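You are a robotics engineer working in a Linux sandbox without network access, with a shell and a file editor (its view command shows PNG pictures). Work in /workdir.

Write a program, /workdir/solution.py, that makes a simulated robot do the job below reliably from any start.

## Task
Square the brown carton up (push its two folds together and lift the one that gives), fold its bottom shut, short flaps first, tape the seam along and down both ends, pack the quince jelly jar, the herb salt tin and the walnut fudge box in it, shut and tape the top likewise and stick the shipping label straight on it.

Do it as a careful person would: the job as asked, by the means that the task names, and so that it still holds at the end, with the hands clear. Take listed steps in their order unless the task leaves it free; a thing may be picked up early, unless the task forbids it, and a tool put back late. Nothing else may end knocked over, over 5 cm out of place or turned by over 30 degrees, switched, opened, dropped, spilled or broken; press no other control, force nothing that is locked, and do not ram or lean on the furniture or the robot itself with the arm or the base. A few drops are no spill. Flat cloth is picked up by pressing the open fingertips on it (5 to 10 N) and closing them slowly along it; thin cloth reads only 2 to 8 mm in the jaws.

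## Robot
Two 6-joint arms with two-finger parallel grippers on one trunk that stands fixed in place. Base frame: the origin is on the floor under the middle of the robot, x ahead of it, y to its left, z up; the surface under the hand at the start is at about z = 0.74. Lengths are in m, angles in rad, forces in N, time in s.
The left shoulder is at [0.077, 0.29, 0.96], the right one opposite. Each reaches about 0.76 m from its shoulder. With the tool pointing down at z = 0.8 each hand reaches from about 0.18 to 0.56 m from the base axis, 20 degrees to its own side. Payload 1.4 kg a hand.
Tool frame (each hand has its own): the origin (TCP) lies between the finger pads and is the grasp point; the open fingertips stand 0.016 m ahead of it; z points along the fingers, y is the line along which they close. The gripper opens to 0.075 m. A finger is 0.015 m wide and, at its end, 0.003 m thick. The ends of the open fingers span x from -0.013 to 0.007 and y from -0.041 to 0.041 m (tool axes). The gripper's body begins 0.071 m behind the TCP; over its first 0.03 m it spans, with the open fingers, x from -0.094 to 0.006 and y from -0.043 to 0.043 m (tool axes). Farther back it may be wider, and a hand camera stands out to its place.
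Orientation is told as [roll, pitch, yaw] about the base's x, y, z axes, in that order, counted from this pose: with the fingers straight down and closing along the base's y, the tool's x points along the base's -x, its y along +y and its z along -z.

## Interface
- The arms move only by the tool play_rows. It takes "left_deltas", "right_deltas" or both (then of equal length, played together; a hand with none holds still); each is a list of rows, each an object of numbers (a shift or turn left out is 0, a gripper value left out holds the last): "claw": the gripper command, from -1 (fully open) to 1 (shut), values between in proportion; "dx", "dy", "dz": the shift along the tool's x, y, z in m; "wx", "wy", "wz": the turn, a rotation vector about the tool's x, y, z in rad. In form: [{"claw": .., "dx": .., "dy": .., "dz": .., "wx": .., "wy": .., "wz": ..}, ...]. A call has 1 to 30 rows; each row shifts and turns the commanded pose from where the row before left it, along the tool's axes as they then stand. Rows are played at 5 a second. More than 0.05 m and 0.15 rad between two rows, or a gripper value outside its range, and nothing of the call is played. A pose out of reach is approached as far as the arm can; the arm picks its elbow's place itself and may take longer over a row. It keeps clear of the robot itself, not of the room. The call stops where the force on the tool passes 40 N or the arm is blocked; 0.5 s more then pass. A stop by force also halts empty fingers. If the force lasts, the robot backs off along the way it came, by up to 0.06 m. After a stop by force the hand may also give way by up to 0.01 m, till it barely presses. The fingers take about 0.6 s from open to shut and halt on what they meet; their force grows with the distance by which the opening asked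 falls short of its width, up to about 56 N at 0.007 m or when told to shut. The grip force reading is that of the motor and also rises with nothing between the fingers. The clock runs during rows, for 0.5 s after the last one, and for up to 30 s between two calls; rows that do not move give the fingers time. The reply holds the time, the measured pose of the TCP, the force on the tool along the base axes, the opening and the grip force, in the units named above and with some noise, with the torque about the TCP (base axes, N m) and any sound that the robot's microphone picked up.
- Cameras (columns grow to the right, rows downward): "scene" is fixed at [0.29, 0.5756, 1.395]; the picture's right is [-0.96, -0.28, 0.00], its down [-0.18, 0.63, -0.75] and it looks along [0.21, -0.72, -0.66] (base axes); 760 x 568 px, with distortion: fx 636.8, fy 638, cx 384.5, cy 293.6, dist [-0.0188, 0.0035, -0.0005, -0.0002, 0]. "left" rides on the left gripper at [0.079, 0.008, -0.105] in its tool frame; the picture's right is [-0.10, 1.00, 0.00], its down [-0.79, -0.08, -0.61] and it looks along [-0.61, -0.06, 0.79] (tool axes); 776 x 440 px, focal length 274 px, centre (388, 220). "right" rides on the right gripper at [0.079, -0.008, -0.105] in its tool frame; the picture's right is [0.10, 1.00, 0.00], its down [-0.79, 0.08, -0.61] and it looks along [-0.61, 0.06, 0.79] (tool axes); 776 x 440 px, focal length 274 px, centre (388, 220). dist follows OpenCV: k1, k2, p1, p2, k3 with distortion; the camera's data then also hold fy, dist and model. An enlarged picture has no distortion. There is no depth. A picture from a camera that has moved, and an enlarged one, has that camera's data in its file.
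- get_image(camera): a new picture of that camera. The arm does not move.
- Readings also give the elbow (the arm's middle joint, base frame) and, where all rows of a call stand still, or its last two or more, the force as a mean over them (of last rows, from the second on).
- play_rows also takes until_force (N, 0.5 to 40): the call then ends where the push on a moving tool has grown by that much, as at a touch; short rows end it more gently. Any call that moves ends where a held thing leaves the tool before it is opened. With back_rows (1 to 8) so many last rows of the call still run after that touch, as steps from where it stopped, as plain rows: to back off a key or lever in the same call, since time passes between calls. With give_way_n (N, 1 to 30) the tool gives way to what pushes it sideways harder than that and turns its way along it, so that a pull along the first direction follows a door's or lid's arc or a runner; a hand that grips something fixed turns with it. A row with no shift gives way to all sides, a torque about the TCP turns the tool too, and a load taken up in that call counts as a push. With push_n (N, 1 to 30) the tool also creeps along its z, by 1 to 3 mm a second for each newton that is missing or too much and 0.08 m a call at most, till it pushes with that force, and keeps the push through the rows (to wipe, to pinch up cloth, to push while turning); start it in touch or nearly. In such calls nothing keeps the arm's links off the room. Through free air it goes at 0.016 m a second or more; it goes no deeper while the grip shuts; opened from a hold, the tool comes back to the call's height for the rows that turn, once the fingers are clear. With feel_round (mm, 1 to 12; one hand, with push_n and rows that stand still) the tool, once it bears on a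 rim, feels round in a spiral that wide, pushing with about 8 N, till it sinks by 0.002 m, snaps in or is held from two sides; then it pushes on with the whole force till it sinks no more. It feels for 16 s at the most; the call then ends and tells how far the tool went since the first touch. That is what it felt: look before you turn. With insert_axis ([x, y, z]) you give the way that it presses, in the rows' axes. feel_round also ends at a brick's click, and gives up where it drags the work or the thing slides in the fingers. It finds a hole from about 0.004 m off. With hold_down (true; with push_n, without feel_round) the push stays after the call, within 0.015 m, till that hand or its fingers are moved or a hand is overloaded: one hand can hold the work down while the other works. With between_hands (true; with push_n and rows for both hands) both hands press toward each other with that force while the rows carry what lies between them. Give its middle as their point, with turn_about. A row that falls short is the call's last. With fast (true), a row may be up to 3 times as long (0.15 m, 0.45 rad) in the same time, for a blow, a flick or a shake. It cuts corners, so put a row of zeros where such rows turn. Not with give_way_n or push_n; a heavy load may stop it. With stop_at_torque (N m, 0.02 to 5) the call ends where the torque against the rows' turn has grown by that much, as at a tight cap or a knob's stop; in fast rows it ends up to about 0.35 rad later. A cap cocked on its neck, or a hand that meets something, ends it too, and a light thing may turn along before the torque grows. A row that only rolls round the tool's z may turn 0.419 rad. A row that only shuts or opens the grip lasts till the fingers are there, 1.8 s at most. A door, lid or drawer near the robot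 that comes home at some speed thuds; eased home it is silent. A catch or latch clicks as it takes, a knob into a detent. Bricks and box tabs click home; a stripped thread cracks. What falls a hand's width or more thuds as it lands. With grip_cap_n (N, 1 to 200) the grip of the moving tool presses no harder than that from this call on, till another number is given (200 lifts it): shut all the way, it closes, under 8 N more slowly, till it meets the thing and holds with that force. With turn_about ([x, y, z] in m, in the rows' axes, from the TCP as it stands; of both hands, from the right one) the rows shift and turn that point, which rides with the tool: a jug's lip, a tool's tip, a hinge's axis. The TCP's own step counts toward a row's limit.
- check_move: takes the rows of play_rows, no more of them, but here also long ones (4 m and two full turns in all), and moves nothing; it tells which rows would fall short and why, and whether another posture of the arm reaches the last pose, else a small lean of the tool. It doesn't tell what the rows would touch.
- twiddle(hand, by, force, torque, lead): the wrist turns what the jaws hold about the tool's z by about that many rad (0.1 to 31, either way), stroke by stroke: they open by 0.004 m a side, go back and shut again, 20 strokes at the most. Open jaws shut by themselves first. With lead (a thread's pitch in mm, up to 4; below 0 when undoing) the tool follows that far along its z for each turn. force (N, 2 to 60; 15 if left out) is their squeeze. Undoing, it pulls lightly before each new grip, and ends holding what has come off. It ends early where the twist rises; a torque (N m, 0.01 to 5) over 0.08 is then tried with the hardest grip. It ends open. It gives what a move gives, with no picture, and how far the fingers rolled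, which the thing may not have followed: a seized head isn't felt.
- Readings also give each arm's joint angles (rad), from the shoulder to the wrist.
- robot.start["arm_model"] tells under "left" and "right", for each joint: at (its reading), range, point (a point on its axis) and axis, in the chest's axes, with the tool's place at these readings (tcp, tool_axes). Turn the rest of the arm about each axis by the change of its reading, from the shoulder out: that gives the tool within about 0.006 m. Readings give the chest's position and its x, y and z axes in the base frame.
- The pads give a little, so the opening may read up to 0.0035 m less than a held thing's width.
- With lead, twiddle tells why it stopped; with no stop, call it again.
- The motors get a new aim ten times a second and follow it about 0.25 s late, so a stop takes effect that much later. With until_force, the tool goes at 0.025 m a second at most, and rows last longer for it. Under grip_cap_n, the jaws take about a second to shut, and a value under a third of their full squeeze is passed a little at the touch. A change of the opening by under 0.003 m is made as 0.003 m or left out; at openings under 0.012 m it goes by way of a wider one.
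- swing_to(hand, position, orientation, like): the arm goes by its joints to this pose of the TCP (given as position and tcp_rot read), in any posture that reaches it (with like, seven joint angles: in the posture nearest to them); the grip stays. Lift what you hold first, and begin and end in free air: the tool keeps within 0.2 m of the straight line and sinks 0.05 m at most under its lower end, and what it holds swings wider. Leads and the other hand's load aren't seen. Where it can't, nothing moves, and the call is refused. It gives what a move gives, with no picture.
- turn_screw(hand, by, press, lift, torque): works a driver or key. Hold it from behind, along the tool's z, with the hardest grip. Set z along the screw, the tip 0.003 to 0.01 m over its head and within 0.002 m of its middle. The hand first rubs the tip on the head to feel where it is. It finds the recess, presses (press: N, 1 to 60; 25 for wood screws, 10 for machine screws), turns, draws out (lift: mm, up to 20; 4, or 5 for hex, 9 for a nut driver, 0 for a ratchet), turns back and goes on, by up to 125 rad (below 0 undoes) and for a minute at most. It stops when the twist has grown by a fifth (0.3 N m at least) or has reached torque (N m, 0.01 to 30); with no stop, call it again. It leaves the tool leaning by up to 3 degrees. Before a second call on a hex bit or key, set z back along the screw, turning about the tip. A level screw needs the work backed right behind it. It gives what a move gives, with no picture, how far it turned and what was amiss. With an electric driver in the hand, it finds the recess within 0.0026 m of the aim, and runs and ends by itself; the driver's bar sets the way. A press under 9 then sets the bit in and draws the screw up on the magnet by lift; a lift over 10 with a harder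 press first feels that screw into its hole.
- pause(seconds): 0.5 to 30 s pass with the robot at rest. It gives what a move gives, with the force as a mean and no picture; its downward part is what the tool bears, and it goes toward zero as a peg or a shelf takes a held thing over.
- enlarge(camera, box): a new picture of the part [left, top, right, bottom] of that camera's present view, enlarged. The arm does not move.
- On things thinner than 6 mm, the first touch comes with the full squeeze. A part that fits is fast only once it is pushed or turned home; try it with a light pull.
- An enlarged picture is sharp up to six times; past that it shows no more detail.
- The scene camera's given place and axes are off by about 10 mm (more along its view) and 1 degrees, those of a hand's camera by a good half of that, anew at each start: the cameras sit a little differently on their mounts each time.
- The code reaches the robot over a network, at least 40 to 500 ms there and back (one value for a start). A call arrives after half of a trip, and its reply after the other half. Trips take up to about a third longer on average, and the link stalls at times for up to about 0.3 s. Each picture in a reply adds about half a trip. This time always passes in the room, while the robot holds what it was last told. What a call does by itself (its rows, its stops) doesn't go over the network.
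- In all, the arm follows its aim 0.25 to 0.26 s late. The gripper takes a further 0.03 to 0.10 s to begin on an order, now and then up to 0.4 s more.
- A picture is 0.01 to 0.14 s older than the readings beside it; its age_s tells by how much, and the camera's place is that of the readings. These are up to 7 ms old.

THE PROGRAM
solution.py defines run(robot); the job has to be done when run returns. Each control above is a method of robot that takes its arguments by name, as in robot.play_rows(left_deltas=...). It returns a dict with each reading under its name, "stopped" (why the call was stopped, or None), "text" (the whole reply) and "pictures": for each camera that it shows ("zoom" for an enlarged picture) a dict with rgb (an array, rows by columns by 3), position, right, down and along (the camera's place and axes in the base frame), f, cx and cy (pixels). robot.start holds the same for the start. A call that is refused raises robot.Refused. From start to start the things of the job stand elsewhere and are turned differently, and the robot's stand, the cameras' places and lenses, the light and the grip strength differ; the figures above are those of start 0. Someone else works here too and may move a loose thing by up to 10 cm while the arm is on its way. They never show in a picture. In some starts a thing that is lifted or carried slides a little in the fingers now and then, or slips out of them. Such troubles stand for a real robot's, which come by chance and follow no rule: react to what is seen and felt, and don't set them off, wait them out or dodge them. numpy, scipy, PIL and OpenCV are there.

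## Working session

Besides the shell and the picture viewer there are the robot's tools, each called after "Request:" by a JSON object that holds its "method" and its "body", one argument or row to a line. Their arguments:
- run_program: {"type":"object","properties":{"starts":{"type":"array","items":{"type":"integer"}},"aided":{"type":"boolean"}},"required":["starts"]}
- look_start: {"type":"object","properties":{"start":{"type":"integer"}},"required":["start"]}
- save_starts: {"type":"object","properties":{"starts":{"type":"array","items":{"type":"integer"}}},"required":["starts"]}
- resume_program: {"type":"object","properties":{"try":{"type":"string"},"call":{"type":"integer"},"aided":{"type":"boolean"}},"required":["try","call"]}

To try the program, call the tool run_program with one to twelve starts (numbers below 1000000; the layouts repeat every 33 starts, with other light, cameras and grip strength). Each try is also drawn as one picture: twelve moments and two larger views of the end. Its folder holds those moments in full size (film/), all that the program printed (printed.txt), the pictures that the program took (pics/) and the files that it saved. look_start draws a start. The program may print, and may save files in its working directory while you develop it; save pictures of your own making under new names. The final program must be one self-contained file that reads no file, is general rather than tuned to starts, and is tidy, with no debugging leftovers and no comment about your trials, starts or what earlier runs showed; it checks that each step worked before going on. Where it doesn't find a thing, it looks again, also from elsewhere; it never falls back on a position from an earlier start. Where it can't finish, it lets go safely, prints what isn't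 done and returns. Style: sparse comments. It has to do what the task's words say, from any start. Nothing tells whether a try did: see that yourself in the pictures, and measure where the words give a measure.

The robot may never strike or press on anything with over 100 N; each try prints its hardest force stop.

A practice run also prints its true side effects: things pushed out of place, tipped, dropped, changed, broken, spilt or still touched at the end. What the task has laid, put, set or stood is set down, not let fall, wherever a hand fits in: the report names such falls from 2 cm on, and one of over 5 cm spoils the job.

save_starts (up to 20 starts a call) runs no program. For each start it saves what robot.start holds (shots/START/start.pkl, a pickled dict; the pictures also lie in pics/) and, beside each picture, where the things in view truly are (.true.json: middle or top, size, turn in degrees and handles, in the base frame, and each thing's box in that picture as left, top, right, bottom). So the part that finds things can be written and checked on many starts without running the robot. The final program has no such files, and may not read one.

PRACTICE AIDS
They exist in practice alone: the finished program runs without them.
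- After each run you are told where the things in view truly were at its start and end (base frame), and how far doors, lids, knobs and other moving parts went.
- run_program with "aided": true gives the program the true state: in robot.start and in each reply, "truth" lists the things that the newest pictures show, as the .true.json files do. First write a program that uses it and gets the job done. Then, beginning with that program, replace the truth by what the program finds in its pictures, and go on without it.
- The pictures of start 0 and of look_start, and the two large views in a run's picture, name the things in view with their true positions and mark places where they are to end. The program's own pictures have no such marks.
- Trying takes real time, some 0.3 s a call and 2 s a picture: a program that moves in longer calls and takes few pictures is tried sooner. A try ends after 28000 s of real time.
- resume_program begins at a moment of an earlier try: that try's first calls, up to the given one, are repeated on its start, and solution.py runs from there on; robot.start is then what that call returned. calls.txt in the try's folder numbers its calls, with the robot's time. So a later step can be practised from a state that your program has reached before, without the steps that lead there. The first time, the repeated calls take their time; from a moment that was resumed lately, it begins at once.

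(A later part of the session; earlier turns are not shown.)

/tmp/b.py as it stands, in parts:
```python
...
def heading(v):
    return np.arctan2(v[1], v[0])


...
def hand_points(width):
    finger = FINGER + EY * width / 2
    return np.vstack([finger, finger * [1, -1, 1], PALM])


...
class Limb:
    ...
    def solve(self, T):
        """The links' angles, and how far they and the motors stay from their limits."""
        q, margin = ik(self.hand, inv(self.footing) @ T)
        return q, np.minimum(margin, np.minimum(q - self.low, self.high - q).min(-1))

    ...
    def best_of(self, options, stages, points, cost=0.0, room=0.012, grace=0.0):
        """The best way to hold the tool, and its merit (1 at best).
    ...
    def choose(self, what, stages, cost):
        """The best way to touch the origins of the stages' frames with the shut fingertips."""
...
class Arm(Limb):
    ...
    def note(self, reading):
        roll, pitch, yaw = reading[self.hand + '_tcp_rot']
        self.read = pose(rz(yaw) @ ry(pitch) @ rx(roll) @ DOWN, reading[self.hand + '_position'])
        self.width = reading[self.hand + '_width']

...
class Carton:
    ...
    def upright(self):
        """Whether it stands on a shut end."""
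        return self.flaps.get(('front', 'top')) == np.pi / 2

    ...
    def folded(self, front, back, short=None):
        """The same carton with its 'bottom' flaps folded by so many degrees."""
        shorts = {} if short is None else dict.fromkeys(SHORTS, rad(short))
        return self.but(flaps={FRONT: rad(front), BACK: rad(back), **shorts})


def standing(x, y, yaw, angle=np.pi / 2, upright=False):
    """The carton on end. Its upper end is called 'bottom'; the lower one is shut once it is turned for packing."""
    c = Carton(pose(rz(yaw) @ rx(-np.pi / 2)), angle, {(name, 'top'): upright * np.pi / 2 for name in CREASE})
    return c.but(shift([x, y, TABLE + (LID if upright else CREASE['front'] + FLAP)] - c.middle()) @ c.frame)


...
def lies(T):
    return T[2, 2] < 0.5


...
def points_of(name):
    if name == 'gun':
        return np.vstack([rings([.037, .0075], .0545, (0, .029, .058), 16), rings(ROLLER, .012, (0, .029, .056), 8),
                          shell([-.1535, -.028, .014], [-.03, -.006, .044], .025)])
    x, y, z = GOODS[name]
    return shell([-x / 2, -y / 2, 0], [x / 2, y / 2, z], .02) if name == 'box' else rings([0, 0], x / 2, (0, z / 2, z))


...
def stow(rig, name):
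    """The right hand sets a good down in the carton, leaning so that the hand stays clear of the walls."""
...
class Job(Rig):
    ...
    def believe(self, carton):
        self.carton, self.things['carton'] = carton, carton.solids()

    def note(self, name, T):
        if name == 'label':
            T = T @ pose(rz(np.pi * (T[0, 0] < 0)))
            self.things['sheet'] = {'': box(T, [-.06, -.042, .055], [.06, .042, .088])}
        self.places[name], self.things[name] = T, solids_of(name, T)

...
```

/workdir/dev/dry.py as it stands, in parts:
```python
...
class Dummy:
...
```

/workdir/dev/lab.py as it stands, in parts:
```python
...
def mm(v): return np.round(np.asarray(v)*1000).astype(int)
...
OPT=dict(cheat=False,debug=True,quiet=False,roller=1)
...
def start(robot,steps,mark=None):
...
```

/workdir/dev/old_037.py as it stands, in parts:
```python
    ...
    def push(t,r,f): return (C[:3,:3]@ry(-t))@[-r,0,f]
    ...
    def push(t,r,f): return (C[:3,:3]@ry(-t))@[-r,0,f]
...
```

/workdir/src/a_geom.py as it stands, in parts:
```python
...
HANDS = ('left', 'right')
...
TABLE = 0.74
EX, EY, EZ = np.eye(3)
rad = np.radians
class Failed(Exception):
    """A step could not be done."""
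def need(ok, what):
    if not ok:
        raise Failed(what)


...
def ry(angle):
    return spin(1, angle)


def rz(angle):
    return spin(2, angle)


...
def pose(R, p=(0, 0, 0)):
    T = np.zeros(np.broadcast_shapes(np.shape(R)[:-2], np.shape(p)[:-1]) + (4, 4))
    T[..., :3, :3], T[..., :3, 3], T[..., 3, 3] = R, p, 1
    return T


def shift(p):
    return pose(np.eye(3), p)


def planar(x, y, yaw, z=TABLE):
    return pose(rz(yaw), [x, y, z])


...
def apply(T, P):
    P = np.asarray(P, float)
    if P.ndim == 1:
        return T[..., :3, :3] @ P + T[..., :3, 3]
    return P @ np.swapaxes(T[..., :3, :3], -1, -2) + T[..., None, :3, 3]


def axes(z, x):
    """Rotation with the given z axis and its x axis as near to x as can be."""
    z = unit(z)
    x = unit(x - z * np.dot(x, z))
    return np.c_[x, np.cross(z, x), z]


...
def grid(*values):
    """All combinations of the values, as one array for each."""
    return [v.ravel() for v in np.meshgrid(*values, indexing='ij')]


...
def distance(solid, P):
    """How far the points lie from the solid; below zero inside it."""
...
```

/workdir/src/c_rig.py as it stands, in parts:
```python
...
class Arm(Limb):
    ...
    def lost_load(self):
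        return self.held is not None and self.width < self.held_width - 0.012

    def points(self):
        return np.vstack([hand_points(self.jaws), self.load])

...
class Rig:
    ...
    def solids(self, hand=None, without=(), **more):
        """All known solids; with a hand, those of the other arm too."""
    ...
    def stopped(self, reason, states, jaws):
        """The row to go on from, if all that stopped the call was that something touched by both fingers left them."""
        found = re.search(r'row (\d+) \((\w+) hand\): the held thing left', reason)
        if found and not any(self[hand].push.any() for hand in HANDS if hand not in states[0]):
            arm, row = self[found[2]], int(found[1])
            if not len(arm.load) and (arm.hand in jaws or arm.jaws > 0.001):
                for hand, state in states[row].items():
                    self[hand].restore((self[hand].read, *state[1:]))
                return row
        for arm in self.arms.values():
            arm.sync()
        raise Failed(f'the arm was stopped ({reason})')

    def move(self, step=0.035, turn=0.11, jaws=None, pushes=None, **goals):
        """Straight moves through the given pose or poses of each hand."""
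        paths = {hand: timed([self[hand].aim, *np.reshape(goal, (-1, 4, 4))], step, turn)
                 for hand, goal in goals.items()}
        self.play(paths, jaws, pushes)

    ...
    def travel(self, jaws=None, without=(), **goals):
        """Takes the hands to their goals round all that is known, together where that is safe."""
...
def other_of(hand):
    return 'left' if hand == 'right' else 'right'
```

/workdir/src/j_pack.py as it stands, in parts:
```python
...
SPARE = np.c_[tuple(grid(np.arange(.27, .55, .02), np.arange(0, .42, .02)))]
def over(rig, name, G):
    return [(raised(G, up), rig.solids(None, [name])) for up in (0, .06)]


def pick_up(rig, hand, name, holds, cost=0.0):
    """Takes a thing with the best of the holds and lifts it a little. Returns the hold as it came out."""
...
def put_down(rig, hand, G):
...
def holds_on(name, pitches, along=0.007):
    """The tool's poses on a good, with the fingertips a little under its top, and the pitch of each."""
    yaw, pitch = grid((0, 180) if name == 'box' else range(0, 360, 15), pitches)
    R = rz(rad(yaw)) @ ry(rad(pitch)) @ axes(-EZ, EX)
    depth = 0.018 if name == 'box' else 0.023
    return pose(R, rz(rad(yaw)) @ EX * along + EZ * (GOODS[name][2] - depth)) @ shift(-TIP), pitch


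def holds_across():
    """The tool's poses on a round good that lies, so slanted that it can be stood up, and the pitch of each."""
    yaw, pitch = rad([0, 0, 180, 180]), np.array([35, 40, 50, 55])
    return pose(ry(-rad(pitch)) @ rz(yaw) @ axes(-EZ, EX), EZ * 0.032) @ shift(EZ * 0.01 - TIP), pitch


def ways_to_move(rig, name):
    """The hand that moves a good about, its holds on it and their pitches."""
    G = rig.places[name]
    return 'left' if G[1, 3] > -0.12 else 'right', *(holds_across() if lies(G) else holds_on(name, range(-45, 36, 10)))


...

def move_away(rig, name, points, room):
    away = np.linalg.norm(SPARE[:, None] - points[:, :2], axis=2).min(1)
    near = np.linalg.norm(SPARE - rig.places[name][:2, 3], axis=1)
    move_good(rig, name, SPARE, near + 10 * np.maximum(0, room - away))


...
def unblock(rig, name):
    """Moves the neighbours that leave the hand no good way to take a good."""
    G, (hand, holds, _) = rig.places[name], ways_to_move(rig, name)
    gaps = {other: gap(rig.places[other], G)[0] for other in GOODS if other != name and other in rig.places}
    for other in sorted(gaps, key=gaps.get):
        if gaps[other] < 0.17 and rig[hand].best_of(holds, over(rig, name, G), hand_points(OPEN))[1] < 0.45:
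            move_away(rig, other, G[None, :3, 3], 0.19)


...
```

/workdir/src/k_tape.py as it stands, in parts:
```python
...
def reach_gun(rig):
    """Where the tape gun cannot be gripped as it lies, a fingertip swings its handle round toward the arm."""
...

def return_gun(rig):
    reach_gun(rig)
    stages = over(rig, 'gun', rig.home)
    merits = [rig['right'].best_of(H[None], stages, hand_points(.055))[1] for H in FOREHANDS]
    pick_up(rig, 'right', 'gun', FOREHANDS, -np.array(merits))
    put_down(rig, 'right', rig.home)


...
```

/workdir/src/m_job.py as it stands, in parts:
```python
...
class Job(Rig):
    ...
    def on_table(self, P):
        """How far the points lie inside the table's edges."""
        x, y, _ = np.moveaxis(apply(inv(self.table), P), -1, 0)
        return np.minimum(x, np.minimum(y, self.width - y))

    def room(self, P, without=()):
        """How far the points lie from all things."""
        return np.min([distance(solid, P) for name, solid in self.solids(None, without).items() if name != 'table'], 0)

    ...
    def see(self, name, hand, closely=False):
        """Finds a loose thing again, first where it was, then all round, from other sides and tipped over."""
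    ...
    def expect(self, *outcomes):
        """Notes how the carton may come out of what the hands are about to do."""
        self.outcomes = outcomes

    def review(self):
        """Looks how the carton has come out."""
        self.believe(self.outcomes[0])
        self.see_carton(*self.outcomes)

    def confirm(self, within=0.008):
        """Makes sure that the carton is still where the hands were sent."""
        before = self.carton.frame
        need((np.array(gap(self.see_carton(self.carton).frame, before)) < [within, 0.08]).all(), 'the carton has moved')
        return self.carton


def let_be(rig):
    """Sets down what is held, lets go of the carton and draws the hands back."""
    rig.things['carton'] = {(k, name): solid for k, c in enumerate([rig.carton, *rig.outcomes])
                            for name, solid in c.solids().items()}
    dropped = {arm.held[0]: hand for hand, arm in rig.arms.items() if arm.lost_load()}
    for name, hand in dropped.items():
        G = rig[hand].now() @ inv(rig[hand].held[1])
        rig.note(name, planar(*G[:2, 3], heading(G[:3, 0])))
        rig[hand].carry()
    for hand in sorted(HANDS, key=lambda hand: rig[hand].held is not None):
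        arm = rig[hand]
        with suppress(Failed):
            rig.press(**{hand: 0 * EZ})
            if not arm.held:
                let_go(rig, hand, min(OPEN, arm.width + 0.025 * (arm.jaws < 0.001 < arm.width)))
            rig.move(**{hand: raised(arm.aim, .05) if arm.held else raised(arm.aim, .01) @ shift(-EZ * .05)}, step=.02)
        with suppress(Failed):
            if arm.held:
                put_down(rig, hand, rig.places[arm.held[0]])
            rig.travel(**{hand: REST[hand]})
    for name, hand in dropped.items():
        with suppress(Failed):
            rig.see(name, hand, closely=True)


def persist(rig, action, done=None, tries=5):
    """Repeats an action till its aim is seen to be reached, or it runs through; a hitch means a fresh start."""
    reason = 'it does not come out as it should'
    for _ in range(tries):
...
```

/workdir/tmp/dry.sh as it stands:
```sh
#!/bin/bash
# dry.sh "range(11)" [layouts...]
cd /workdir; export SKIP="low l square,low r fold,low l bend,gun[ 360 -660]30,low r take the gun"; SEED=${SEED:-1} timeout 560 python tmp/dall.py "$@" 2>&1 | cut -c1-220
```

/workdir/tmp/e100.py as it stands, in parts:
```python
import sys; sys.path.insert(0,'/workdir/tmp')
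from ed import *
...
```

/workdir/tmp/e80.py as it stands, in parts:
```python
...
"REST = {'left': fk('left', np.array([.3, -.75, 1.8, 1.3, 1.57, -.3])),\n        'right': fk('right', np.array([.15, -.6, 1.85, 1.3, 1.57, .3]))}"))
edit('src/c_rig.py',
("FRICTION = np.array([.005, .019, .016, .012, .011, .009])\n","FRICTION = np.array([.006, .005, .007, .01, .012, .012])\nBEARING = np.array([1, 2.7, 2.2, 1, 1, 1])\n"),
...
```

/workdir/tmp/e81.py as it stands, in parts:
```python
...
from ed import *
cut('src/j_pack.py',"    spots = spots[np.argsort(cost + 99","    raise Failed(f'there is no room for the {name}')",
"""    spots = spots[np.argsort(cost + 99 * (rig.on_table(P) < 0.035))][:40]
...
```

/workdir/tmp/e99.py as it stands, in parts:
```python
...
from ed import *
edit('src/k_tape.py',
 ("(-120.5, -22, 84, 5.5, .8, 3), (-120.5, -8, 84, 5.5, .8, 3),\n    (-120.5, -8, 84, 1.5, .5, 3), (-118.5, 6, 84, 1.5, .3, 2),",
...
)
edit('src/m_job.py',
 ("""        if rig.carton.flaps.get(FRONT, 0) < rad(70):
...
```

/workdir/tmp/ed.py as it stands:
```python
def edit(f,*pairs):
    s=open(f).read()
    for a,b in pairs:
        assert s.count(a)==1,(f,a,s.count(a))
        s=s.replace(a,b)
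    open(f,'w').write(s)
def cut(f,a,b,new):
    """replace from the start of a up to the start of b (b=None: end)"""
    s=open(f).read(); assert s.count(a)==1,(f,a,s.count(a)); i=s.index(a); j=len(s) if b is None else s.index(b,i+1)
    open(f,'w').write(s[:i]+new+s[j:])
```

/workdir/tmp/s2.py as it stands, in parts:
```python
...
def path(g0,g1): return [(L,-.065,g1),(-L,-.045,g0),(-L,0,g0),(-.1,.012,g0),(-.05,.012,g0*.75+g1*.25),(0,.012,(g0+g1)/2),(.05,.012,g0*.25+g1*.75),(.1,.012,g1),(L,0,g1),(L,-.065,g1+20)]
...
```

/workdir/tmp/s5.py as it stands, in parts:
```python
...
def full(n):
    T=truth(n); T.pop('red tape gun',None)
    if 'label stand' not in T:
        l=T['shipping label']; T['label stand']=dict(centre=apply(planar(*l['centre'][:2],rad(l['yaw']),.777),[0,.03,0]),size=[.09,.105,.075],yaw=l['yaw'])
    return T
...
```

```bash
cd /workdir && cat > tmp/e101.py <<'EOF'
import sys; sys.path.insert(0,'/workdir/tmp')
from ed import *
cut('src/j_pack.py','def holds_across():','def move_away(','''def holds_across(yaw, pitch):
    """The tool's poses on a round good that lies, and the pitch of each."""
    return pose(ry(-rad(pitch)) @ rz(rad(yaw)) @ axes(-EZ, EX), EZ * 0.032) @ shift(EZ * 0.01 - TIP), pitch


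def mover_of(G):
    return 'left' if G[1, 3] > -0.12 else 'right'


def ways_to_stand(name, G):
    """The holds by which a good can be taken from G and stood elsewhere, and their pitches."""
    if lies(G):
        return holds_across(*np.array([(0, 0, 180, 180), (35, 40, 50, 55)]))
    return holds_on(name, range(-45, 36, 10))


def ease_of(rig, name, G):
    return rig[mover_of(G)].best_of(ways_to_stand(name, G)[0], over(rig, name, G), hand_points(OPEN))[1]


def relocate(rig, name, holds, pitch, posture, spots, cost, suits):
    """Takes a good to the cheapest free spot that suits, and sets it down there in the given posture."""
    hand = mover_of(rig.places[name])
    radius, P = np.hypot(*GOODS[name][:2]) / 2, np.c_[spots, np.full(len(spots), TABLE + 0.015)]
    cost = cost + 8 * np.maximum(0, radius + 0.035 - rig.room(P, [name]))
    inside = rig.on_table(P)
    spots = spots[inside > 0.036][np.argsort((cost + 5 * np.maximum(0, 0.055 - inside))[inside > 0.036])][:60]
    need(len(spots), f'there is no room for the {name}')
    arm, turns = rig[hand], pose(rz(rad(np.arange(0, 360, 10)))) @ posture
    reach = np.mean([arm.solve(planar(*spot, 0) @ turns[::3, None] @ holds)[1] > 0.3 for spot in spots[:20]], (0, 1))
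    rig.travel(**{other_of(hand): REST[other_of(hand)]})
    H = pick_up(rig, hand, name, holds, abs(abs(pitch) - 20) * .008 - reach)
    for spot in spots:
        G = planar(*spot, 0)
        q, margin = arm.solve(G @ turns @ H)
        good = (rig.room(apply(G @ turns, points_of(name)), [name]).min(1) > 0.015) & (margin > 0.15)
        good[good] = [suits(G @ turn) for turn in turns[good]]
        k, merit = arm.best_of(turns @ H, over(rig, name, G), hand_points(OPEN), abs(q[:, 5]) * 0.1 + ~good)
        if merit > 0.5 and good[k]:
            put_down(rig, hand, G @ turns[k])
            return
    raise Failed(f'there is no room for the {name}')


def move_good(rig, name, spots, cost, suits=lambda G: True):
    """Stands a good elsewhere. One that lies the wrong way for that is first turned round."""
    G = rig.places[name]
    if lies(G) and ease_of(rig, name, G) < 0.3:
        holds, pitch = holds_across(*grid((0, 180), (75, 90, 105, 120)))
        relocate(rig, name, holds, pitch - 70, LYING['lying ' + name], SPARE,
                 np.linalg.norm(SPARE - G[:2, 3], axis=1), lambda G: ease_of(rig, name, G) > 0.7)
    relocate(rig, name, *ways_to_stand(name, rig.places[name]), np.eye(4), spots, cost, suits)


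''')
edit('src/j_pack.py',
("""    G, (hand, holds, _) = rig.places[name], ways_to_move(rig, name)
""","""    G = rig.places[name]
"""),
("rig[hand].best_of(holds, over(rig, name, G), hand_points(OPEN))[1] < 0.45:","ease_of(rig, name, G) < 0.45:"))
edit('src/c_rig.py',
("""        if found and not any(self[hand].push.any() for hand in HANDS if hand not in states[0]):
""","""        if found and self[found[2]].held:
            self[found[2]].held_width = np.inf
        elif found and not any(self[hand].push.any() for hand in HANDS if hand not in states[0]):
"""))
edit('src/m_job.py',
("""            rig.see(name, hand, closely=True)


def persist""","""            rig.see(name, hand, closely=True)
    if any(arm.lost_load() for arm in rig.arms.values()):
        let_be(rig)


def persist"""))
edit('src/k_tape.py',
("""def return_gun(rig):
    reach_gun(rig)
""","""def clear_home(rig):
    \"\"\"Where the carton stands in the tape gun's own place, a fingertip pushes it off.\"\"\"
    c, P = rig.carton, apply(rig.home, points_of('gun'))
    lid = c.lid()
    ways = np.arange(0, 0.101, 0.01)[:, None] * lid[:3, 1]
    gaps = np.min([distance(solid, P - ways[:, None]) for solid in c.solids().values()], (0, 2))
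    way = ways[np.argmax(np.minimum(gaps, 0.025))]
    if gaps[0] > 0.012 or not c.upright() or rig.room(c.points() + way, ['carton']).min() < 0.01:
        return
    moved, wall = c.but(shift(way) @ c.frame), lid @ shift([.01, -SHORT / 2 - CARD, -.06])
    before = wall @ shift(-EY * 0.02)
    stages = [(before, rig.solids()), (wall, rig.solids()), (shift(way) @ wall, rig.solids(carton=moved.solids()))]
    H = rig['right'].choose('push the carton', stages, lambda R: 0.5 * np.arccos(EY @ R[:, :, 2].T))
    rig.travel(right=before @ H, jaws={'right': 0})
    rig.confirm(0.012)
    rig.expect(moved)
    rig.move(right=wall @ H, step=0.01, pushes={'right': lid[:3, 1] * 2})
    rig.move(right=shift(way) @ wall @ H, step=0.01, pushes={'right': lid[:3, 1] * 3})
    rig.move(right=wall @ shift(-EY * 0.02) @ H, step=0.02, pushes={'right': 0 * EZ})
    rig.review()


def return_gun(rig):
    clear_home(rig)
    reach_gun(rig)
"""))
EOF
python tmp/e101.py && grep -n "ways_to_move" src/*.py; tmp/dry.sh "range(11)" 8 21 6 19 27 0; cat tmp/t72.py; sed -n 1,163p src/a_geom.py | grep -n "def distance" -A22
```

```text
8 (25s,761s): off [-5  1] [-2  2]; gun[ 380 -620]30; jar[370 340]; box[330 -20]; jar[330 -20]; tin[330 -20]; CLOSE stick_label 95 {'l:told right arm 12': 0}; CLOSE stick_label 96 {'l:told right arm 12': 1}; low r push th
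21 (23s,759s): off [-4  3] [-6 -2]; gun[ 360 -640]30; jar[410 200]; CLOSE open_up 180 {'l:slab': 1}; box[330 -20]; jar[330 -20]; tin[330 -20]; low r push the carton: m=-0.00; [361 759s] HITCH the right hand finds no way 
6 (22s,748s): off [-1  2] [3 1]; gun[ 360 -640]10; jar[430 320]; box[350 -20]; jar[350 -20]; tin[350 -20]; CLOSE sweep 278 {'l:sheet ': 2}; low r push the carton: m=-0.00; [360 748s] HITCH the right hand finds no way to 
19 (24s,740s): off [-1  0] [-3 -1]; low r turn the carton over: m=0.41; box[350 -20]; jar[350 -20]; tin[350 -20]; low r push the carton: m=-0.01; [351 740s] HITCH the right hand finds no way to push the carton; EXC ile "
27 (23s,757s): off [-2 -3] [-1  1]; gun[ 360 -640]40; box[370 -20]; jar[370 -20]; tin[370 -20]
0 (22s,758s): off [ 2 -2] [0 3]; gun[ 360 -660]10; box[390   0]; jar[410 -20]; tin[410 -20]; CLOSE sweep 278 {'l:sheet ': 1}
import sys,os; os.environ['DRY']='1'; sys.path.insert(0,'/workdir/dev')
from dry import Dummy
from lab import *
import __main__, lab
__main__.__dict__.update({k:v for k,v in lab.__dict__.items() if not k.startswith('__')})
o=lab.put_down
def pd(g,h,G):
    print('put',h,g[h].held[0],mm(G[:2,3])); return o(g,h,G)
lab.put_down=pd
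start(Dummy(176%33),[lambda g:g.believe(standing(*SPOT[True],upright=True)),6],'097_start176/mark_s4')
144:def distance(solid, P):
145-    """How far the points lie from the solid; below zero inside it."""
146-    def joined(a, b):
147-        return np.sqrt(np.maximum(a, 0) ** 2 + np.maximum(b, 0) ** 2) + np.minimum(np.maximum(a, b), 0)
148-
149-    frame, half, radius = solid
150-    d = np.abs(P @ frame[:3, :3].T + frame[:3, 3]) - half
151-    return joined(joined(d[..., 0], d[..., 1]) - radius, d[..., 2])
152-
153-
154-def shell(lo, hi, step):
155-    grid = [np.linspace(a, b, max(2, round((b - a) / step) + 1)) for a, b in zip(lo, hi)]
156-    P = np.stack(np.meshgrid(*grid, indexing='ij'), -1).reshape(-1, 3)
157-    return P[(np.isclose(P, lo) | np.isclose(P, hi)).any(1)]
158-
159-
160-def rings(centre, radius, heights, count=12):
161-    a = np.linspace(0, 2 * np.pi, count, endpoint=False)
162-    return np.vstack([np.c_[centre[0] + radius * np.cos(a), centre[1] + radius * np.sin(a), np.full(count, z)]
163-                      for z in heights])
```

```bash
cd /workdir && sed -i 's/0.5 \* np.arccos(EY @ R\[:, :, 2\].T)/0.5 * np.arccos(R[:, 1, 2])/' src/k_tape.py && cat > tmp/t78.py <<'EOF'
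import sys,os; os.environ['DRY']='1'; sys.path.insert(0,'/workdir/dev')
from dry import Dummy
from lab import *
import __main__, lab
__main__.__dict__.update({k:v for k,v in lab.__dict__.items() if not k.startswith('__')})
def prep(g):
    g.believe(standing(*SPOT[True],upright=True).folded(90,90,90))
    for k in GOODS: del g.places[k], g.things[k]
start(Dummy(int(sys.argv[1])),[0,1,prep,10])
EOF
python tmp/t78.py 21 2>&1 | head -20 | cut -c1-200
```

```text
  low r push the carton: m=-0.01 z=[ 0.44 -0.76 -0.47]
     p=[ 543 -119  800] z=[ 0.44 -0.76 -0.47] q=[0.6  1.52 0.24 1.54 2.64 1.43] m=-0.00 carton front -1
     p=[ 528 -132  800] z=[ 0.44 -0.76 -0.47] q=[0.6  1.24 0.8  1.24 2.64 1.42] m=0.20 carton front -1
     p=[ 528 -132  800] z=[ 0.44 -0.76 -0.47] q=[0.6  1.24 0.8  1.24 2.64 1.42] m=0.20 carton front -1
[9 16s] HITCH the right hand finds no way to push the carton
Traceback (most recent call last):
  File "/workdir/src/m_job.py", line 167, in persist
    action(rig)
    ~~~~~~^^^^^
  File "/workdir/src/k_tape.py", line 99, in return_gun
    clear_home(rig)
    ~~~~~~~~~~^^^^^
  File "/workdir/src/k_tape.py", line 88, in clear_home
    H = rig['right'].choose('push the carton', stages, lambda R: 0.5 * np.arccos(R[:, 1, 2]))
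  File "/workdir/src/b_arm.py", line 239, in choose
    need(merit > 0.1, f'the {self.hand} hand finds no way to {what}')
    ~~~~^^^^^^^^^^^^^^^^^^^^^^^^^^^^^^^^^^^^^^^^^^^^^^^^^^^^^^^^^^^^^
  File "/workdir/src/a_geom.py", line 24, in need
    raise Failed(what)
lab.Failed: the right hand finds no way to push the carton
```

```bash
cd /workdir && cat > tmp/e102.py <<'EOF'
import sys; sys.path.insert(0,'/workdir/tmp')
from ed import *
cut('src/k_tape.py','def clear_home(rig):','def return_gun(rig):','''def clear_home(rig):
    """Where the carton stands in the tape gun's own place, a fingertip pushes it off."""
    c, P = rig.carton, apply(rig.home, points_of('gun'))
    wall = c.lid() @ pose(rz(np.pi), [.01, SHORT / 2 + CARD, -.06])
    onward, before = wall[:3, 1], wall @ shift(-EY * 0.02)
    ways = np.arange(0, 0.101, 0.01)[:, None] * onward
    gaps = np.min([distance(solid, P - ways[:, None]) for solid in c.solids().values()], (0, 2))
    way = ways[np.argmax(np.minimum(gaps, 0.025))]
    if gaps[0] > 0.012 or not c.upright() or rig.room(c.points() + way, ['carton']).min() < 0.01:
        return
    moved = c.but(shift(way) @ c.frame)
    stages = [(before, rig.solids()), (wall, rig.solids()), (shift(way) @ wall, rig.solids(carton=moved.solids()))]
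    H = rig['right'].choose('push the carton', stages, lambda R: 0.5 * np.arccos(R[:, 1, 2]))
    rig.travel(right=before @ H, jaws={'right': 0})
    rig.confirm(0.012)
    rig.expect(moved)
    rig.move(right=wall @ H, step=0.01, pushes={'right': onward * 2})
    rig.move(right=shift(way) @ wall @ H, step=0.01, pushes={'right': onward * 3})
    rig.move(right=before @ H, step=0.02, pushes={'right': 0 * EZ})
    rig.review()


''')
EOF
python tmp/e102.py; for n in 21 8 6 19; do python tmp/t78.py $n 2>&1 | head -20 | cut -c1-200; done
cat > tmp/t79.py <<'EOF'
"""dry: stow a lying good at many places/headings"""
import sys,os; os.environ['DRY']='1'; sys.path.insert(0,'/workdir/dev')
from dry import Dummy
from lab import *
import __main__, lab
__main__.__dict__.update({k:v for k,v in lab.__dict__.items() if not k.startswith('__')})
OPT['quiet']=True
o=lab.put_down
def pd(g,h,G):
    print('   put',h,g[h].held[0],mm(G[:2,3]),'lying %.0f'%deg(heading(G[:3,2])) if lies(G) else ''); return o(g,h,G)
lab.put_down=pd
n=int(sys.argv[1]); name=sys.argv[2]
for x,y in eval(sys.argv[3]):
  for yaw in range(0,360,60):
    def prep(g):
        g.believe(standing(*SPOT[True],upright=True)); g.note('gun',planar(.36,-.66,.2))
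        for k in GOODS:
            if k!=name: del g.places[k], g.things[k]
        g.note(name,planar(x,y,rad(yaw))@LYING['lying '+name]); g.travel(**REST)
    print(x,y,yaw); t=time.time()
    start(Dummy(n),[0,prep,lambda g:stow(g,name)]); print('   %.1fs'%(time.time()-t))
EOF
python tmp/t79.py 28 tin "[(.39,-.008),(.31,-.03),(.47,.1)]" 2>&1 | tr '\n' ' ' | sed 's/s 0\./s\n0./g' | cut -c1-250
```

```text
0.39 -0.008 0    put left tin [375  -6] lying 60    put left tin [390 -20]     1.8s
0.39 -0.008 60    put left tin [390 -20]     1.2s
0.39 -0.008 120    put left tin [390 -20]     1.2s
0.39 -0.008 180    put left tin [390 -20]     1.0s
0.39 -0.008 240    put left tin [440  25] lying -170    put left tin [390 -20]     1.5s
0.39 -0.008 300    put left tin [413  39] lying -140    put left tin [390 -20]     1.8s
0.31 -0.03 0    put left tin [413  19] lying -140    put left tin [390 -20]     1.6s
0.31 -0.03 60    put left tin [390 -20]     1.1s
0.31 -0.03 120    put left tin [390 -20]     1.2s
0.31 -0.03 180    put left tin [413 -19] lying 140    put left tin [390 -20]     1.4s
0.31 -0.03 240    put left tin [375 -26] lying 60    put left tin [390 -20]     1.7s
0.31 -0.03 300    put left tin [413  19] lying -140    put left tin [390 -20]     1.6s
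0.47 0.1 0   CLOSE pick_up 31 {'l:sheet ': 0}   CLOSE pick_up 36 {'l:sheet ': 1}    put left tin [420  92] lying 70    put left tin [390 -20]     1.7s
0.47 0.1 60   low l take the tin: m=-1.08 z=[-0. -0. -1.] FAILED <function <lambda> at 0x7ff99d9bc040> the left hand finds no way to take the tin    0.1s
0.47 0.1 120   low l take the tin: m=-0.67 z=[-0.13  0.22 -0.97] FAILED <function <lambda> at 0x7ff99b519120> the left hand finds no way to take the tin    0.2s
0.47 0.1 180   CLOSE pick_up 36 {'l:sheet ': 1}    put left tin [390 -20]    CLOSE sweep 278 {'l:sheet ': 1}    1.2s
0.47 0.1 240   low l take the tin: m=-0.66 z=[ 0.13  0.22 -0.97] FAILED <function <lambda> at 0x7ff99b519120> the left hand finds no way to take the tin    0.1s
0.47 0.1 300   low l take the tin: m=-0.79 z=[-0.13  0.22 -0.97] FAILED <function <lambda> at 0x7ff99d9bc040> the left hand finds no way to take the tin    0.1s 
```

```bash
cd /workdir && grep MARK runs/099_start220/log.txt runs/099_start221/log.txt | tr '\n' ' '; cat > solution.py <<'EOF'
import sys; sys.path.insert(0,'/workdir/dev')
from lab import *
OPT['roller']=2
def run(robot): start(robot,[8],'099_start220/mark_s7')
EOF
```

```text
runs/099_start220/log.txt:MARK s0 call 45 runs/099_start220/log.txt:MARK s1 call 58 runs/099_start220/log.txt:MARK half call 138 runs/099_start220/log.txt:MARK stood call 154 runs/099_start220/log.txt:MARK s2 call 170 runs/099_start220/log.txt:MARK short0 call 188 runs/099_start220/log.txt:MARK s3 call 243 runs/099_start220/log.txt:MARK ready0 call 267 runs/099_start220/log.txt:MARK s4 call 321 runs/099_start220/log.txt:MARK s5 call 340 runs/099_start220/log.txt:MARK s6 call 441 runs/099_start220/log.txt:MARK short1 call 462 runs/099_start220/log.txt:MARK s7 call 499 runs/099_start220/log.txt:MARK ready1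 call 526 runs/099_start220/log.txt:MARK ready1 call 627 runs/099_start220/log.txt:MARK s8 call 681 runs/099_start220/log.txt:MARK s9 call 734 runs/099_start220/log.txt:MARK s10 call 748 runs/099_start221/log.txt:MARK s0 call 45 runs/099_start221/log.txt:MARK s1 call 56 runs/099_start221/log.txt:MARK half call 130 runs/099_start221/log.txt:MARK stood call 146 runs/099_start221/log.txt:MARK s2 call 162 runs/099_start221/log.txt:MARK short0 call 181 runs/099_start221/log.txt:MARK s3 call 235 runs/099_start221/log.txt:MARK ready0 call 294 runs/099_start221/log.txt:MARK s4 call 351 runs/099_start221/log.txt:MARK s5 call 373 runs/099_start221/log.txt:MARK s6 call 479 runs/099_start221/log.txt:MARK short1 call 499 runs/099_start221/log.txt:MARK s7 call 537 runs/099_start221/log.txt:MARK ready1 call 560 runs/099_start221/log.txt:MARK ready1 call 659 runs/099_start221/log.txt:MARK s8 call 716 runs/099_start221/log.txt:MARK s9 call 769 runs/099_start221/log.txt:MARK s10 call 783 
```

Request:
{"method": "resume_program", "body": {
  "try": "099_start220",
  "call": 499,
  "aided": true
}}

```text
start 220: the program ran to its end; ended at 1326 s after 240 calls; force stops 0; side effects: none; picture: runs/100_start220/film.png
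truly, at the start (base frame, m): brown carton middle [0.478, -0.128, 0.742], turned -61.0 degrees; quince jelly jar middle [0.492, 0.051, 0.777], turned -103.0 degrees; brown carton inside top [0.436, -0.151, 0.816], turned -61.0 degrees; herb salt tin middle [0.483, 0.14, 0.77], turned -105.0 degrees; walnut fudge box middle [0.384, 0.078, 0.758], turned 113.0 degrees; shipping label middle [0.612, 0.091, 0.815], turned -119.0 degrees; brown carton left bottom flap middle [0.386, -0.141, 0.748], turned to 0.0 degrees (shut 90.0, open 0.0); brown carton front bottom flap middle [0.399, -0.171, 0.742], turned to 0.0 degrees (shut 90.0, open 0.0); brown carton left wall middle [0.462, -0.1, 0.748], turned to 2.0 degrees (shut 90.0, open 0.0); brown carton back bottom flap middle [0.468, -0.299, 0.751], turned to 0.0 degrees (shut 90.0, open 0.0); brown carton left top flap middle [0.538, -0.059, 0.748], turned to 0.0 degrees (shut 90.0, open 0.0); brown carton front top flap middle [0.557, -0.085, 0.742], turned to 0.0 degrees (shut 90.0, open 0.0); brown carton right bottom flap middle [0.487, -0.326, 0.744], turned to -0.0 degrees (shut 90.0, open 0.0); brown carton back wall middle [0.547, -0.256, 0.751], turned to 178.0 degrees (shut 90.0, open 0.0); brown carton right wall middle [0.563, -0.285, 0.744], turned to 2.0 degrees (shut 90.0, open 0.0); brown carton back top flap middle [0.626, -0.213, 0.751], turned to 0.0 degrees (shut 90.0, open 0.0)
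truly, at the end (base frame, m): brown carton middle [0.433, -0.251, 0.795], turned 131.0 degrees; shipping label middle [0.612, 0.091, 0.815], turned -119.0 degrees; red tape gun middle [0.374, -0.684, 0.769], turned 0.0 degrees
truly, parts that move: brown carton left bottom flap turns from 90 (shut) to 0 (open) degrees: 0 at the start, 0 to 144.6 on the way, 89.7 at the end; brown carton front bottom flap turns from 90 (shut) to 0 (open) degrees: 0 at the start, -16.9 to 90.3 on the way, 90 at the end; brown carton left wall turns from 90 (shut) to 0 (open) degrees: 2 at the start, 2 to 135 on the way, 89 at the end; brown carton back bottom flap turns from 90 (shut) to 0 (open) degrees: 0 at the start, -16.8 to 90.4 on the way, 90 at the end; brown carton left top flap turns from 90 (shut) to 0 (open) degrees: 0 at the start, -1.5 to 137.8 on the way, 90 at the end; brown carton front top flap turns from 90 (shut) to 0 (open) degrees: 0 at the start, -1.2 to 90.3 on the way, 90.3 at the end; brown carton right bottom flap turns from 90 (shut) to 0 (open) degrees: -0 at the start, -0.1 to 147.1 on the way, 89.7 at the end; brown carton back wall turns from 90 (shut) to 0 (open) degrees: 178 at the start, 45 to 178 on the way, 91 at the end
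```

```bash
cd /workdir && grep -v "heard: rip$" runs/100_start220/log.txt | cut -c1-170 | grep -v "^\[" | head -72; ls runs/100_start220/pics | head -0; ls runs/100_start220/pics | wc -l
```

```text
MARK ready1 call 522
   524 [-135.  -48.   84.    0.    0.] at [-134   -1  -47] w 21.6 F [-5. -5. -4.] true [-126   -9  -53] slip [-1.  4. -1.] tilt 93 lid [1 2 0]
   526 [-120.5  -48.    84.     1.5    0. ] at [-127   -2  -44] w 21.6 F [-8. -2. -4.] true [-121   -8  -53] slip [-1.  3. -1.] tilt 94 lid [2 2 0]
   528 [-120.5  -48.    84.     5.5    0.5] at [-130   -3  -43] w 21.8 F [-8. -0. -5.] true [-121  -10  -52] slip [-1.  3. -1.] tilt 94 lid [2 2 0]
   530 [-120.5  -35.    84.     5.5    0.8] at [-129   -5  -29] w 21.6 F [-6.  1. -7.] true [-121  -11  -37] slip [-1.  3. -1.] tilt 94 lid [2 2 0]
   532 [-120.5  -24.    84.     5.5    0.7] at [-129   -5  -18] w 21.6 F [-6.  0. -8.] true [-121  -10  -26] slip [-0.  3. -1.] tilt 94 lid [2 2 0]
   534 [-120.5  -14.    84.     5.5    0.5] at [-129   -5   -8] w 21.6 F [-5.  0. -8.] true [-121  -10  -17] slip [-0.  3. -1.] tilt 94 lid [2 2 0]
   536 [-120.5  -14.    84.     1.5    0.5] at [-125   -5   -8] w 21.8 F [-2.  1. -7.] true [-122  -10  -15] slip [-1.  3.  0.] tilt 94 lid [2 2 0]
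   538 [-118.5    6.    84.     1.5    0.3] at [-119   -3   13] w 21.8 F [-1.  0. -7.] true [-114   -9    6] slip [-1.  3. -0.] tilt 94 lid [2 2 0]
   540 [-110.     9.    83.     1.5   -0.5] at [-114   -7   19] w 21.8 F [-7. -1. -0.] true [-109  -14   11] slip [-1.  3. -1.] tilt 95 lid [2 2 0]
   542 [-110.     8.4   82.     2.7   -5. ] at [-119   -7   18] w 21.8 F [-6. -1. -1.] true [-115  -11    5] slip [-0.  3. -0.] tilt 94 lid [2 2 0]
   544 [-110.     9.    82.     1.    -0.5] at [-117   -4   13] w 21.8 F [-1. -1. -5.] true [-113   -9    6] slip [-0.  3. -0.] tilt 94 lid [2 2 0]
   546 [-97.  13.  80.   1.   0.] at [-95  -7  20] w 21.8 F [-4. -3. -1.] true [-91 -13  12] slip [-1.  3. -0.] tilt 94 lid [2 2 0]
   548 [-97.   12.   80.    0.5  -6. ] at [-97  -9  23] w 21.8 F [-4. -1.  6.] true [-91 -14  12] slip [-0.  3. -1.] tilt 94 lid [2 2 0]
   550 [-70.   12.   74.    0.5  -6. ] at [-78  -9  23] w 21.6 F [-3. -3.  4.] true [-74 -13  12] slip [-0.  2. -0.] tilt 95 lid [2 2 0]
   557 [ 0.  12.  56.   0.5 -6. ] at [ -2 -10  25] w 21.6 F [-1. -3.  4.] true [ -1 -13  12] slip [-0.  2. -1.] tilt 95 lid [2 2 0]
   559 [50.  12.  48.   0.5 -6. ] at [ 45 -13  27] w 21.6 F [-1.  0.  5.] true [ 43 -17  13] slip [-0.  2. -1.] tilt 95 lid [2 2 0]
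  TEXT 560 heard: snap
   561 [98.  12.  43.   0.5 -6. ] at [95 -9 26] w 21.6 F [-2.  3.  0.] true [ 93 -14  12] slip [-0.  2. -1.] tilt 94 lid [2 2 0]
   563 [100.   12.   42.    0.5  -2. ] at [98 -7 24] w 21.6 F [-1. -0.  1.] true [ 95 -14  13] slip [-1.  3. -0.] tilt 94 lid [2 2 0]
   565 [110.    8.4  42.    0.   -1.5] at [103  -7  24] w 21.6 F [-3.  5. -1.] true [101 -13  12] slip [-0.  2. -1.] tilt 95 lid [2 2 0]
   567 [110.    8.4  42.   -1.8  -5. ] at [103  -9  26] w 21.6 F [-1.  2.  2.] true [101 -14  12] slip [-0.  2. -1.] tilt 95 lid [2 2 0]
   569 [111.   9.  41.   0.  -1.] at [105  -7  24] w 21.6 F [-1.  2.  0.] true [102 -15  13] slip [-1.  3. -1.] tilt 94 lid [2 2 0]
   571 [121.5   3.   39.    0.   -0.3] at [119  -7  15] w 21.8 F [ 1. -0. -0.] true [122 -11  -5] slip [-0.  2. -2.] tilt 94 lid [2 2 0]
   573 [120.5 -13.   35.   -1.   -0.3] at [123   0 -16] w 21.6 F [ 1. -1. -2.] true [121  -6 -27] slip [-0.  2. -1.] tilt 92 lid [2 2 0]
   575 [120.5 -13.   35.   -5.5  -0.6] at [122  -3 -13] w 21.8 F [ 5. -1. -1.] true [121  -8 -27] slip [-0.  2. -1.] tilt 93 lid [2 2 0]
   577 [120.5 -23.   31.   -5.5  -0.8] at [123   1 -27] w 21.6 F [ 5. -1. -1.] true [120  -2 -41] slip [-0.  2. -1.] tilt 92 lid [2 2 0]
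   579 [120.5 -33.   30.   -5.5  -0.8] at [123   0 -34] w 21.6 F [ 5. -0. -1.] true [120  -2 -48] slip [-0.  2. -1.] tilt 92 lid [1 2 0]
  TEXT 580 heard: snap, rip
   581 [120.5 -43.   30.   -5.5  -0.8] at [122   0 -43] w 21.6 F [ 5.  0. -0.] true [120  -2 -58] slip [-0.  2. -1.] tilt 92 lid [1 2 0]
   583 [120.5 -46.   38.   -4.5  -0.3] at [121  -1 -43] w 21.6 F [ 7. -2. -5.] true [120  -4 -60] slip [-0.  2. -2.] tilt 93 lid [1 2 0]
   585 [120.5 -46.   44.   -4.5  -0.3] at [120   2 -46] w 21.6 F [ 5. -0. -7.] true [119  -3 -58] slip [-0.  2. -1.] tilt 93 lid [1 2 0]
  TEXT 586 heard: snap
   587 [120.5 -46.   50.   -4.5  -0.3] at [120   3 -46] w 21.8 F [ 7.  1. -7.] true [122  -3 -57] slip [-0.  3. -2.] tilt 93 lid [1 2 0]
   589 [120.5 -46.   50.    0.    0. ] at [120   3 -45] w 21.8 F [ 0.  0. -7.] true [123  -6 -56] slip [-1.  3. -1.] tilt 93 lid [1 2 0]
   591 [145.5 -46.   50.    0.    0. ] at [148   0 -47] w 21.8 F [-1.  4. -5.] true [149  -6 -60] slip [-0.  3. -2.] tilt 93 lid [1 2 0]
  tape slrrr 0.6428571428571429
Starting afresh, since the tape does not run all the way.
  low r take the gun: m=0.18 z=[ 0.34  0.01 -0.94]
     p=[ 315 -697  762] z=[ 0.34  0.01 -0.94] q=[-1.18  0.91  1.56  0.55  1.26  1.95] m=0.06 table 6
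     p=[ 315 -697  822] z=[ 0.34  0.01 -0.94] q=[-1.18  0.78  1.53  0.71  1.26  1.95] m=0.05 table 30
MARK ready1 call 653
   655 [-135.  -48.   84.    0.    0.] at [-133    1  -46] w 21.8 F [-6. -3. -4.] true [-128    5  -50] slip [-0.  0. -0.] tilt 90 lid [2 2 0]
   657 [-120.5  -48.    84.     1.5    0. ] at [-126   -4  -44] w 21.8 F [-6. -2. -3.] true [-120    1  -47] slip [ 0. -0. -1.] tilt 91 lid [2 2 0]
   659 [-120.5  -48.    84.     5.5    0.5] at [-130   -4  -43] w 21.8 F [-10.  -2.  -5.] true [-120    1  -47] slip [ 0. -0. -1.] tilt 91 lid [2 2 0]
   661 [-120.5  -35.    84.     5.5    0.8] at [-130   -6  -25] w 21.8 F [-5.  1. -7.] true [-121   -2  -28] slip [-0.  0. -1.] tilt 91 lid [2 2 0]
   663 [-120.5  -24.    84.     5.5    0.7] at [-129   -6  -15] w 21.8 F [-6.  1. -8.] true [-121   -2  -18] slip [-0.  0. -1.] tilt 91 lid [2 2 0]
   665 [-120.5  -14.    84.     5.5    0.5] at [-130   -6   -7] w 21.8 F [-6. -0. -7.] true [-121   -2  -11] slip [-0.  0. -1.] tilt 91 lid [2 2 0]
   667 [-120.5  -14.    84.     1.5    0.5] at [-125   -5   -6] w 21.8 F [-1.  1. -7.] true [-122   -3   -7] slip [-0.  1.  0.] tilt 92 lid [2 2 0]
   669 [-118.5    6.    84.     1.5    0.3] at [-113   -4   13] w 21.8 F [ 1.  1. -6.] true [-105    1   11] slip [-0.  0. -1.] tilt 91 lid [2 2 0]
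   671 [-110.     9.    83.     1.5   -0.5] at [-92  -5  15] w 21.8 F [-5. -3. -1.] true [-87  -2  11] slip [-0.  1. -0.] tilt 91 lid [2 2 0]
   673 [-110.     8.4   82.     2.7   -5. ] at [-87  -6  17] w 21.8 F [-6. -3.  4.] true [-78  -1  12] slip [-0.  0. -1.] tilt 91 lid [2 2 0]
   675 [-110.     9.    82.     1.    -0.5] at [-88  -4  14] w 21.8 F [-2. -1. -4.] true [-81   0  12] slip [-0.  0. -1.] tilt 91 lid [2 2 0]
   677 [-97.  13.  80.   1.   0.] at [-86  -2  15] w 21.8 F [-6. -2. -2.] true [-84   2  12] slip [-0.  0.  0.] tilt 91 lid [2 2 0]
   679 [-97.   12.   80.    0.5  -6. ] at [-90  -4  18] w 21.8 F [-4. -1.  5.] true [-83   2  12] slip [ 0. -0. -1.] tilt 91 lid [2 2 0]
   681 [-70.   12.   74.    0.5  -6. ] at [-74  -3  18] w 21.8 F [-3. -3.  3.] true [-70   3  12] slip [-0.  0. -0.] tilt 91 lid [2 2 0]
   688 [ 0.  12.  56.   0.5 -6. ] at [ 4 -8 20] w 21.8 F [-2. -3.  3.] true [ 9 -2 11] slip [ 0. -0. -1.] tilt 92 lid [2 2 0]
   690 [50.  12.  48.   0.5 -6. ] at [ 49 -10  23] w 21.8 F [-1. -0.  6.] true [49 -4 13] slip [ 0. -1. -0.] tilt 92 lid [2 2 0]
   692 [98.  12.  43.   0.5 -6. ] at [95 -9 22] w 21.8 F [-2.  3.  2.] true [96 -3 11] slip [ 0. -1. -1.] tilt 91 lid [2 2 0]
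   694 [100.   12.   42.    0.5  -2. ] at [100  -8  21] w 21.8 F [-0. -0.  1.] true [103  -5  11] slip [-0.  0. -1.] tilt 92 lid [2 2 0]
   696 [110.    8.4  42.    0.   -1.5] at [118  -7   7] w 21.8 F [-1.  3. -3.] true [119  -5  -1] slip [-0.  0. -1.] tilt 92 lid [2 2 0]
   698 [110.    8.4  42.   -1.8  -5. ] at [117   2  -5] w 21.8 F [-1.  2. -2.] true [119  10 -16] slip [ 0. -1. -0.] tilt 89 lid [2 2 0]
   700 [111.   9.  41.   0.  -1.] at [118  -2   5] w 21.6 F [-1. -1. -3.] true [119   0  -2] slip [-0.  0. -0.] tilt 91 lid [2 2 0]
   702 [121.5   3.   39.    0.   -0.3] at [124   0   1] w 21.6 F [ 0. -0. -2.] true [124   5  -5] slip [ 0. -1. -0.] tilt 91 lid [2 2 0]
   704 [120.5 -13.   35.   -1.   -0.3] at [120   1 -12] w 21.6 F [-0.  0. -1.] true [121   5 -22] slip [ 0. -0. -1.] tilt 91 lid [2 2 0]
   706 [120.5 -13.   35.   -5.5  -0.6] at [119   0 -11] w 21.8 F [ 5. -1. -2.] true [121   5 -22] slip [ 0. -0. -1.] tilt 91 lid [2 2 0]
   708 [120.5 -23.   31.   -5.5  -0.8] at [120   1 -23] w 21.6 F [ 4.  0. -2.] true [120   9 -34] slip [ 0. -1. -1.] tilt 90 lid [2 2 0]
   710 [120.5 -33.   30.   -5.5  -0.8] at [120   2 -30] w 21.6 F [ 5. -1. -1.] true [121   7 -42] slip [ 0. -1. -1.] tilt 90 lid [2 2 0]
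   712 [120.5 -43.   30.   -5.5  -0.8] at [120   1 -39] w 21.6 F [ 5. -1. -0.] true [121   7 -51] slip [ 0. -1. -1.] tilt 91 lid [2 2 0]
   714 [120.5 -46.   38.   -4.5  -0.3] at [119  -1 -39] w 21.6 F [ 5. -3. -5.] true [121   6 -53] slip [ 0. -1. -1.] tilt 91 lid [2 2 0]
   716 [120.5 -46.   44.   -4.5  -0.3] at [118   2 -43] w 21.6 F [ 6. -0. -7.] true [120   6 -52] slip [ 0. -0. -1.] tilt 91 lid [2 2 0]
  TEXT 717 heard: snap
208
```

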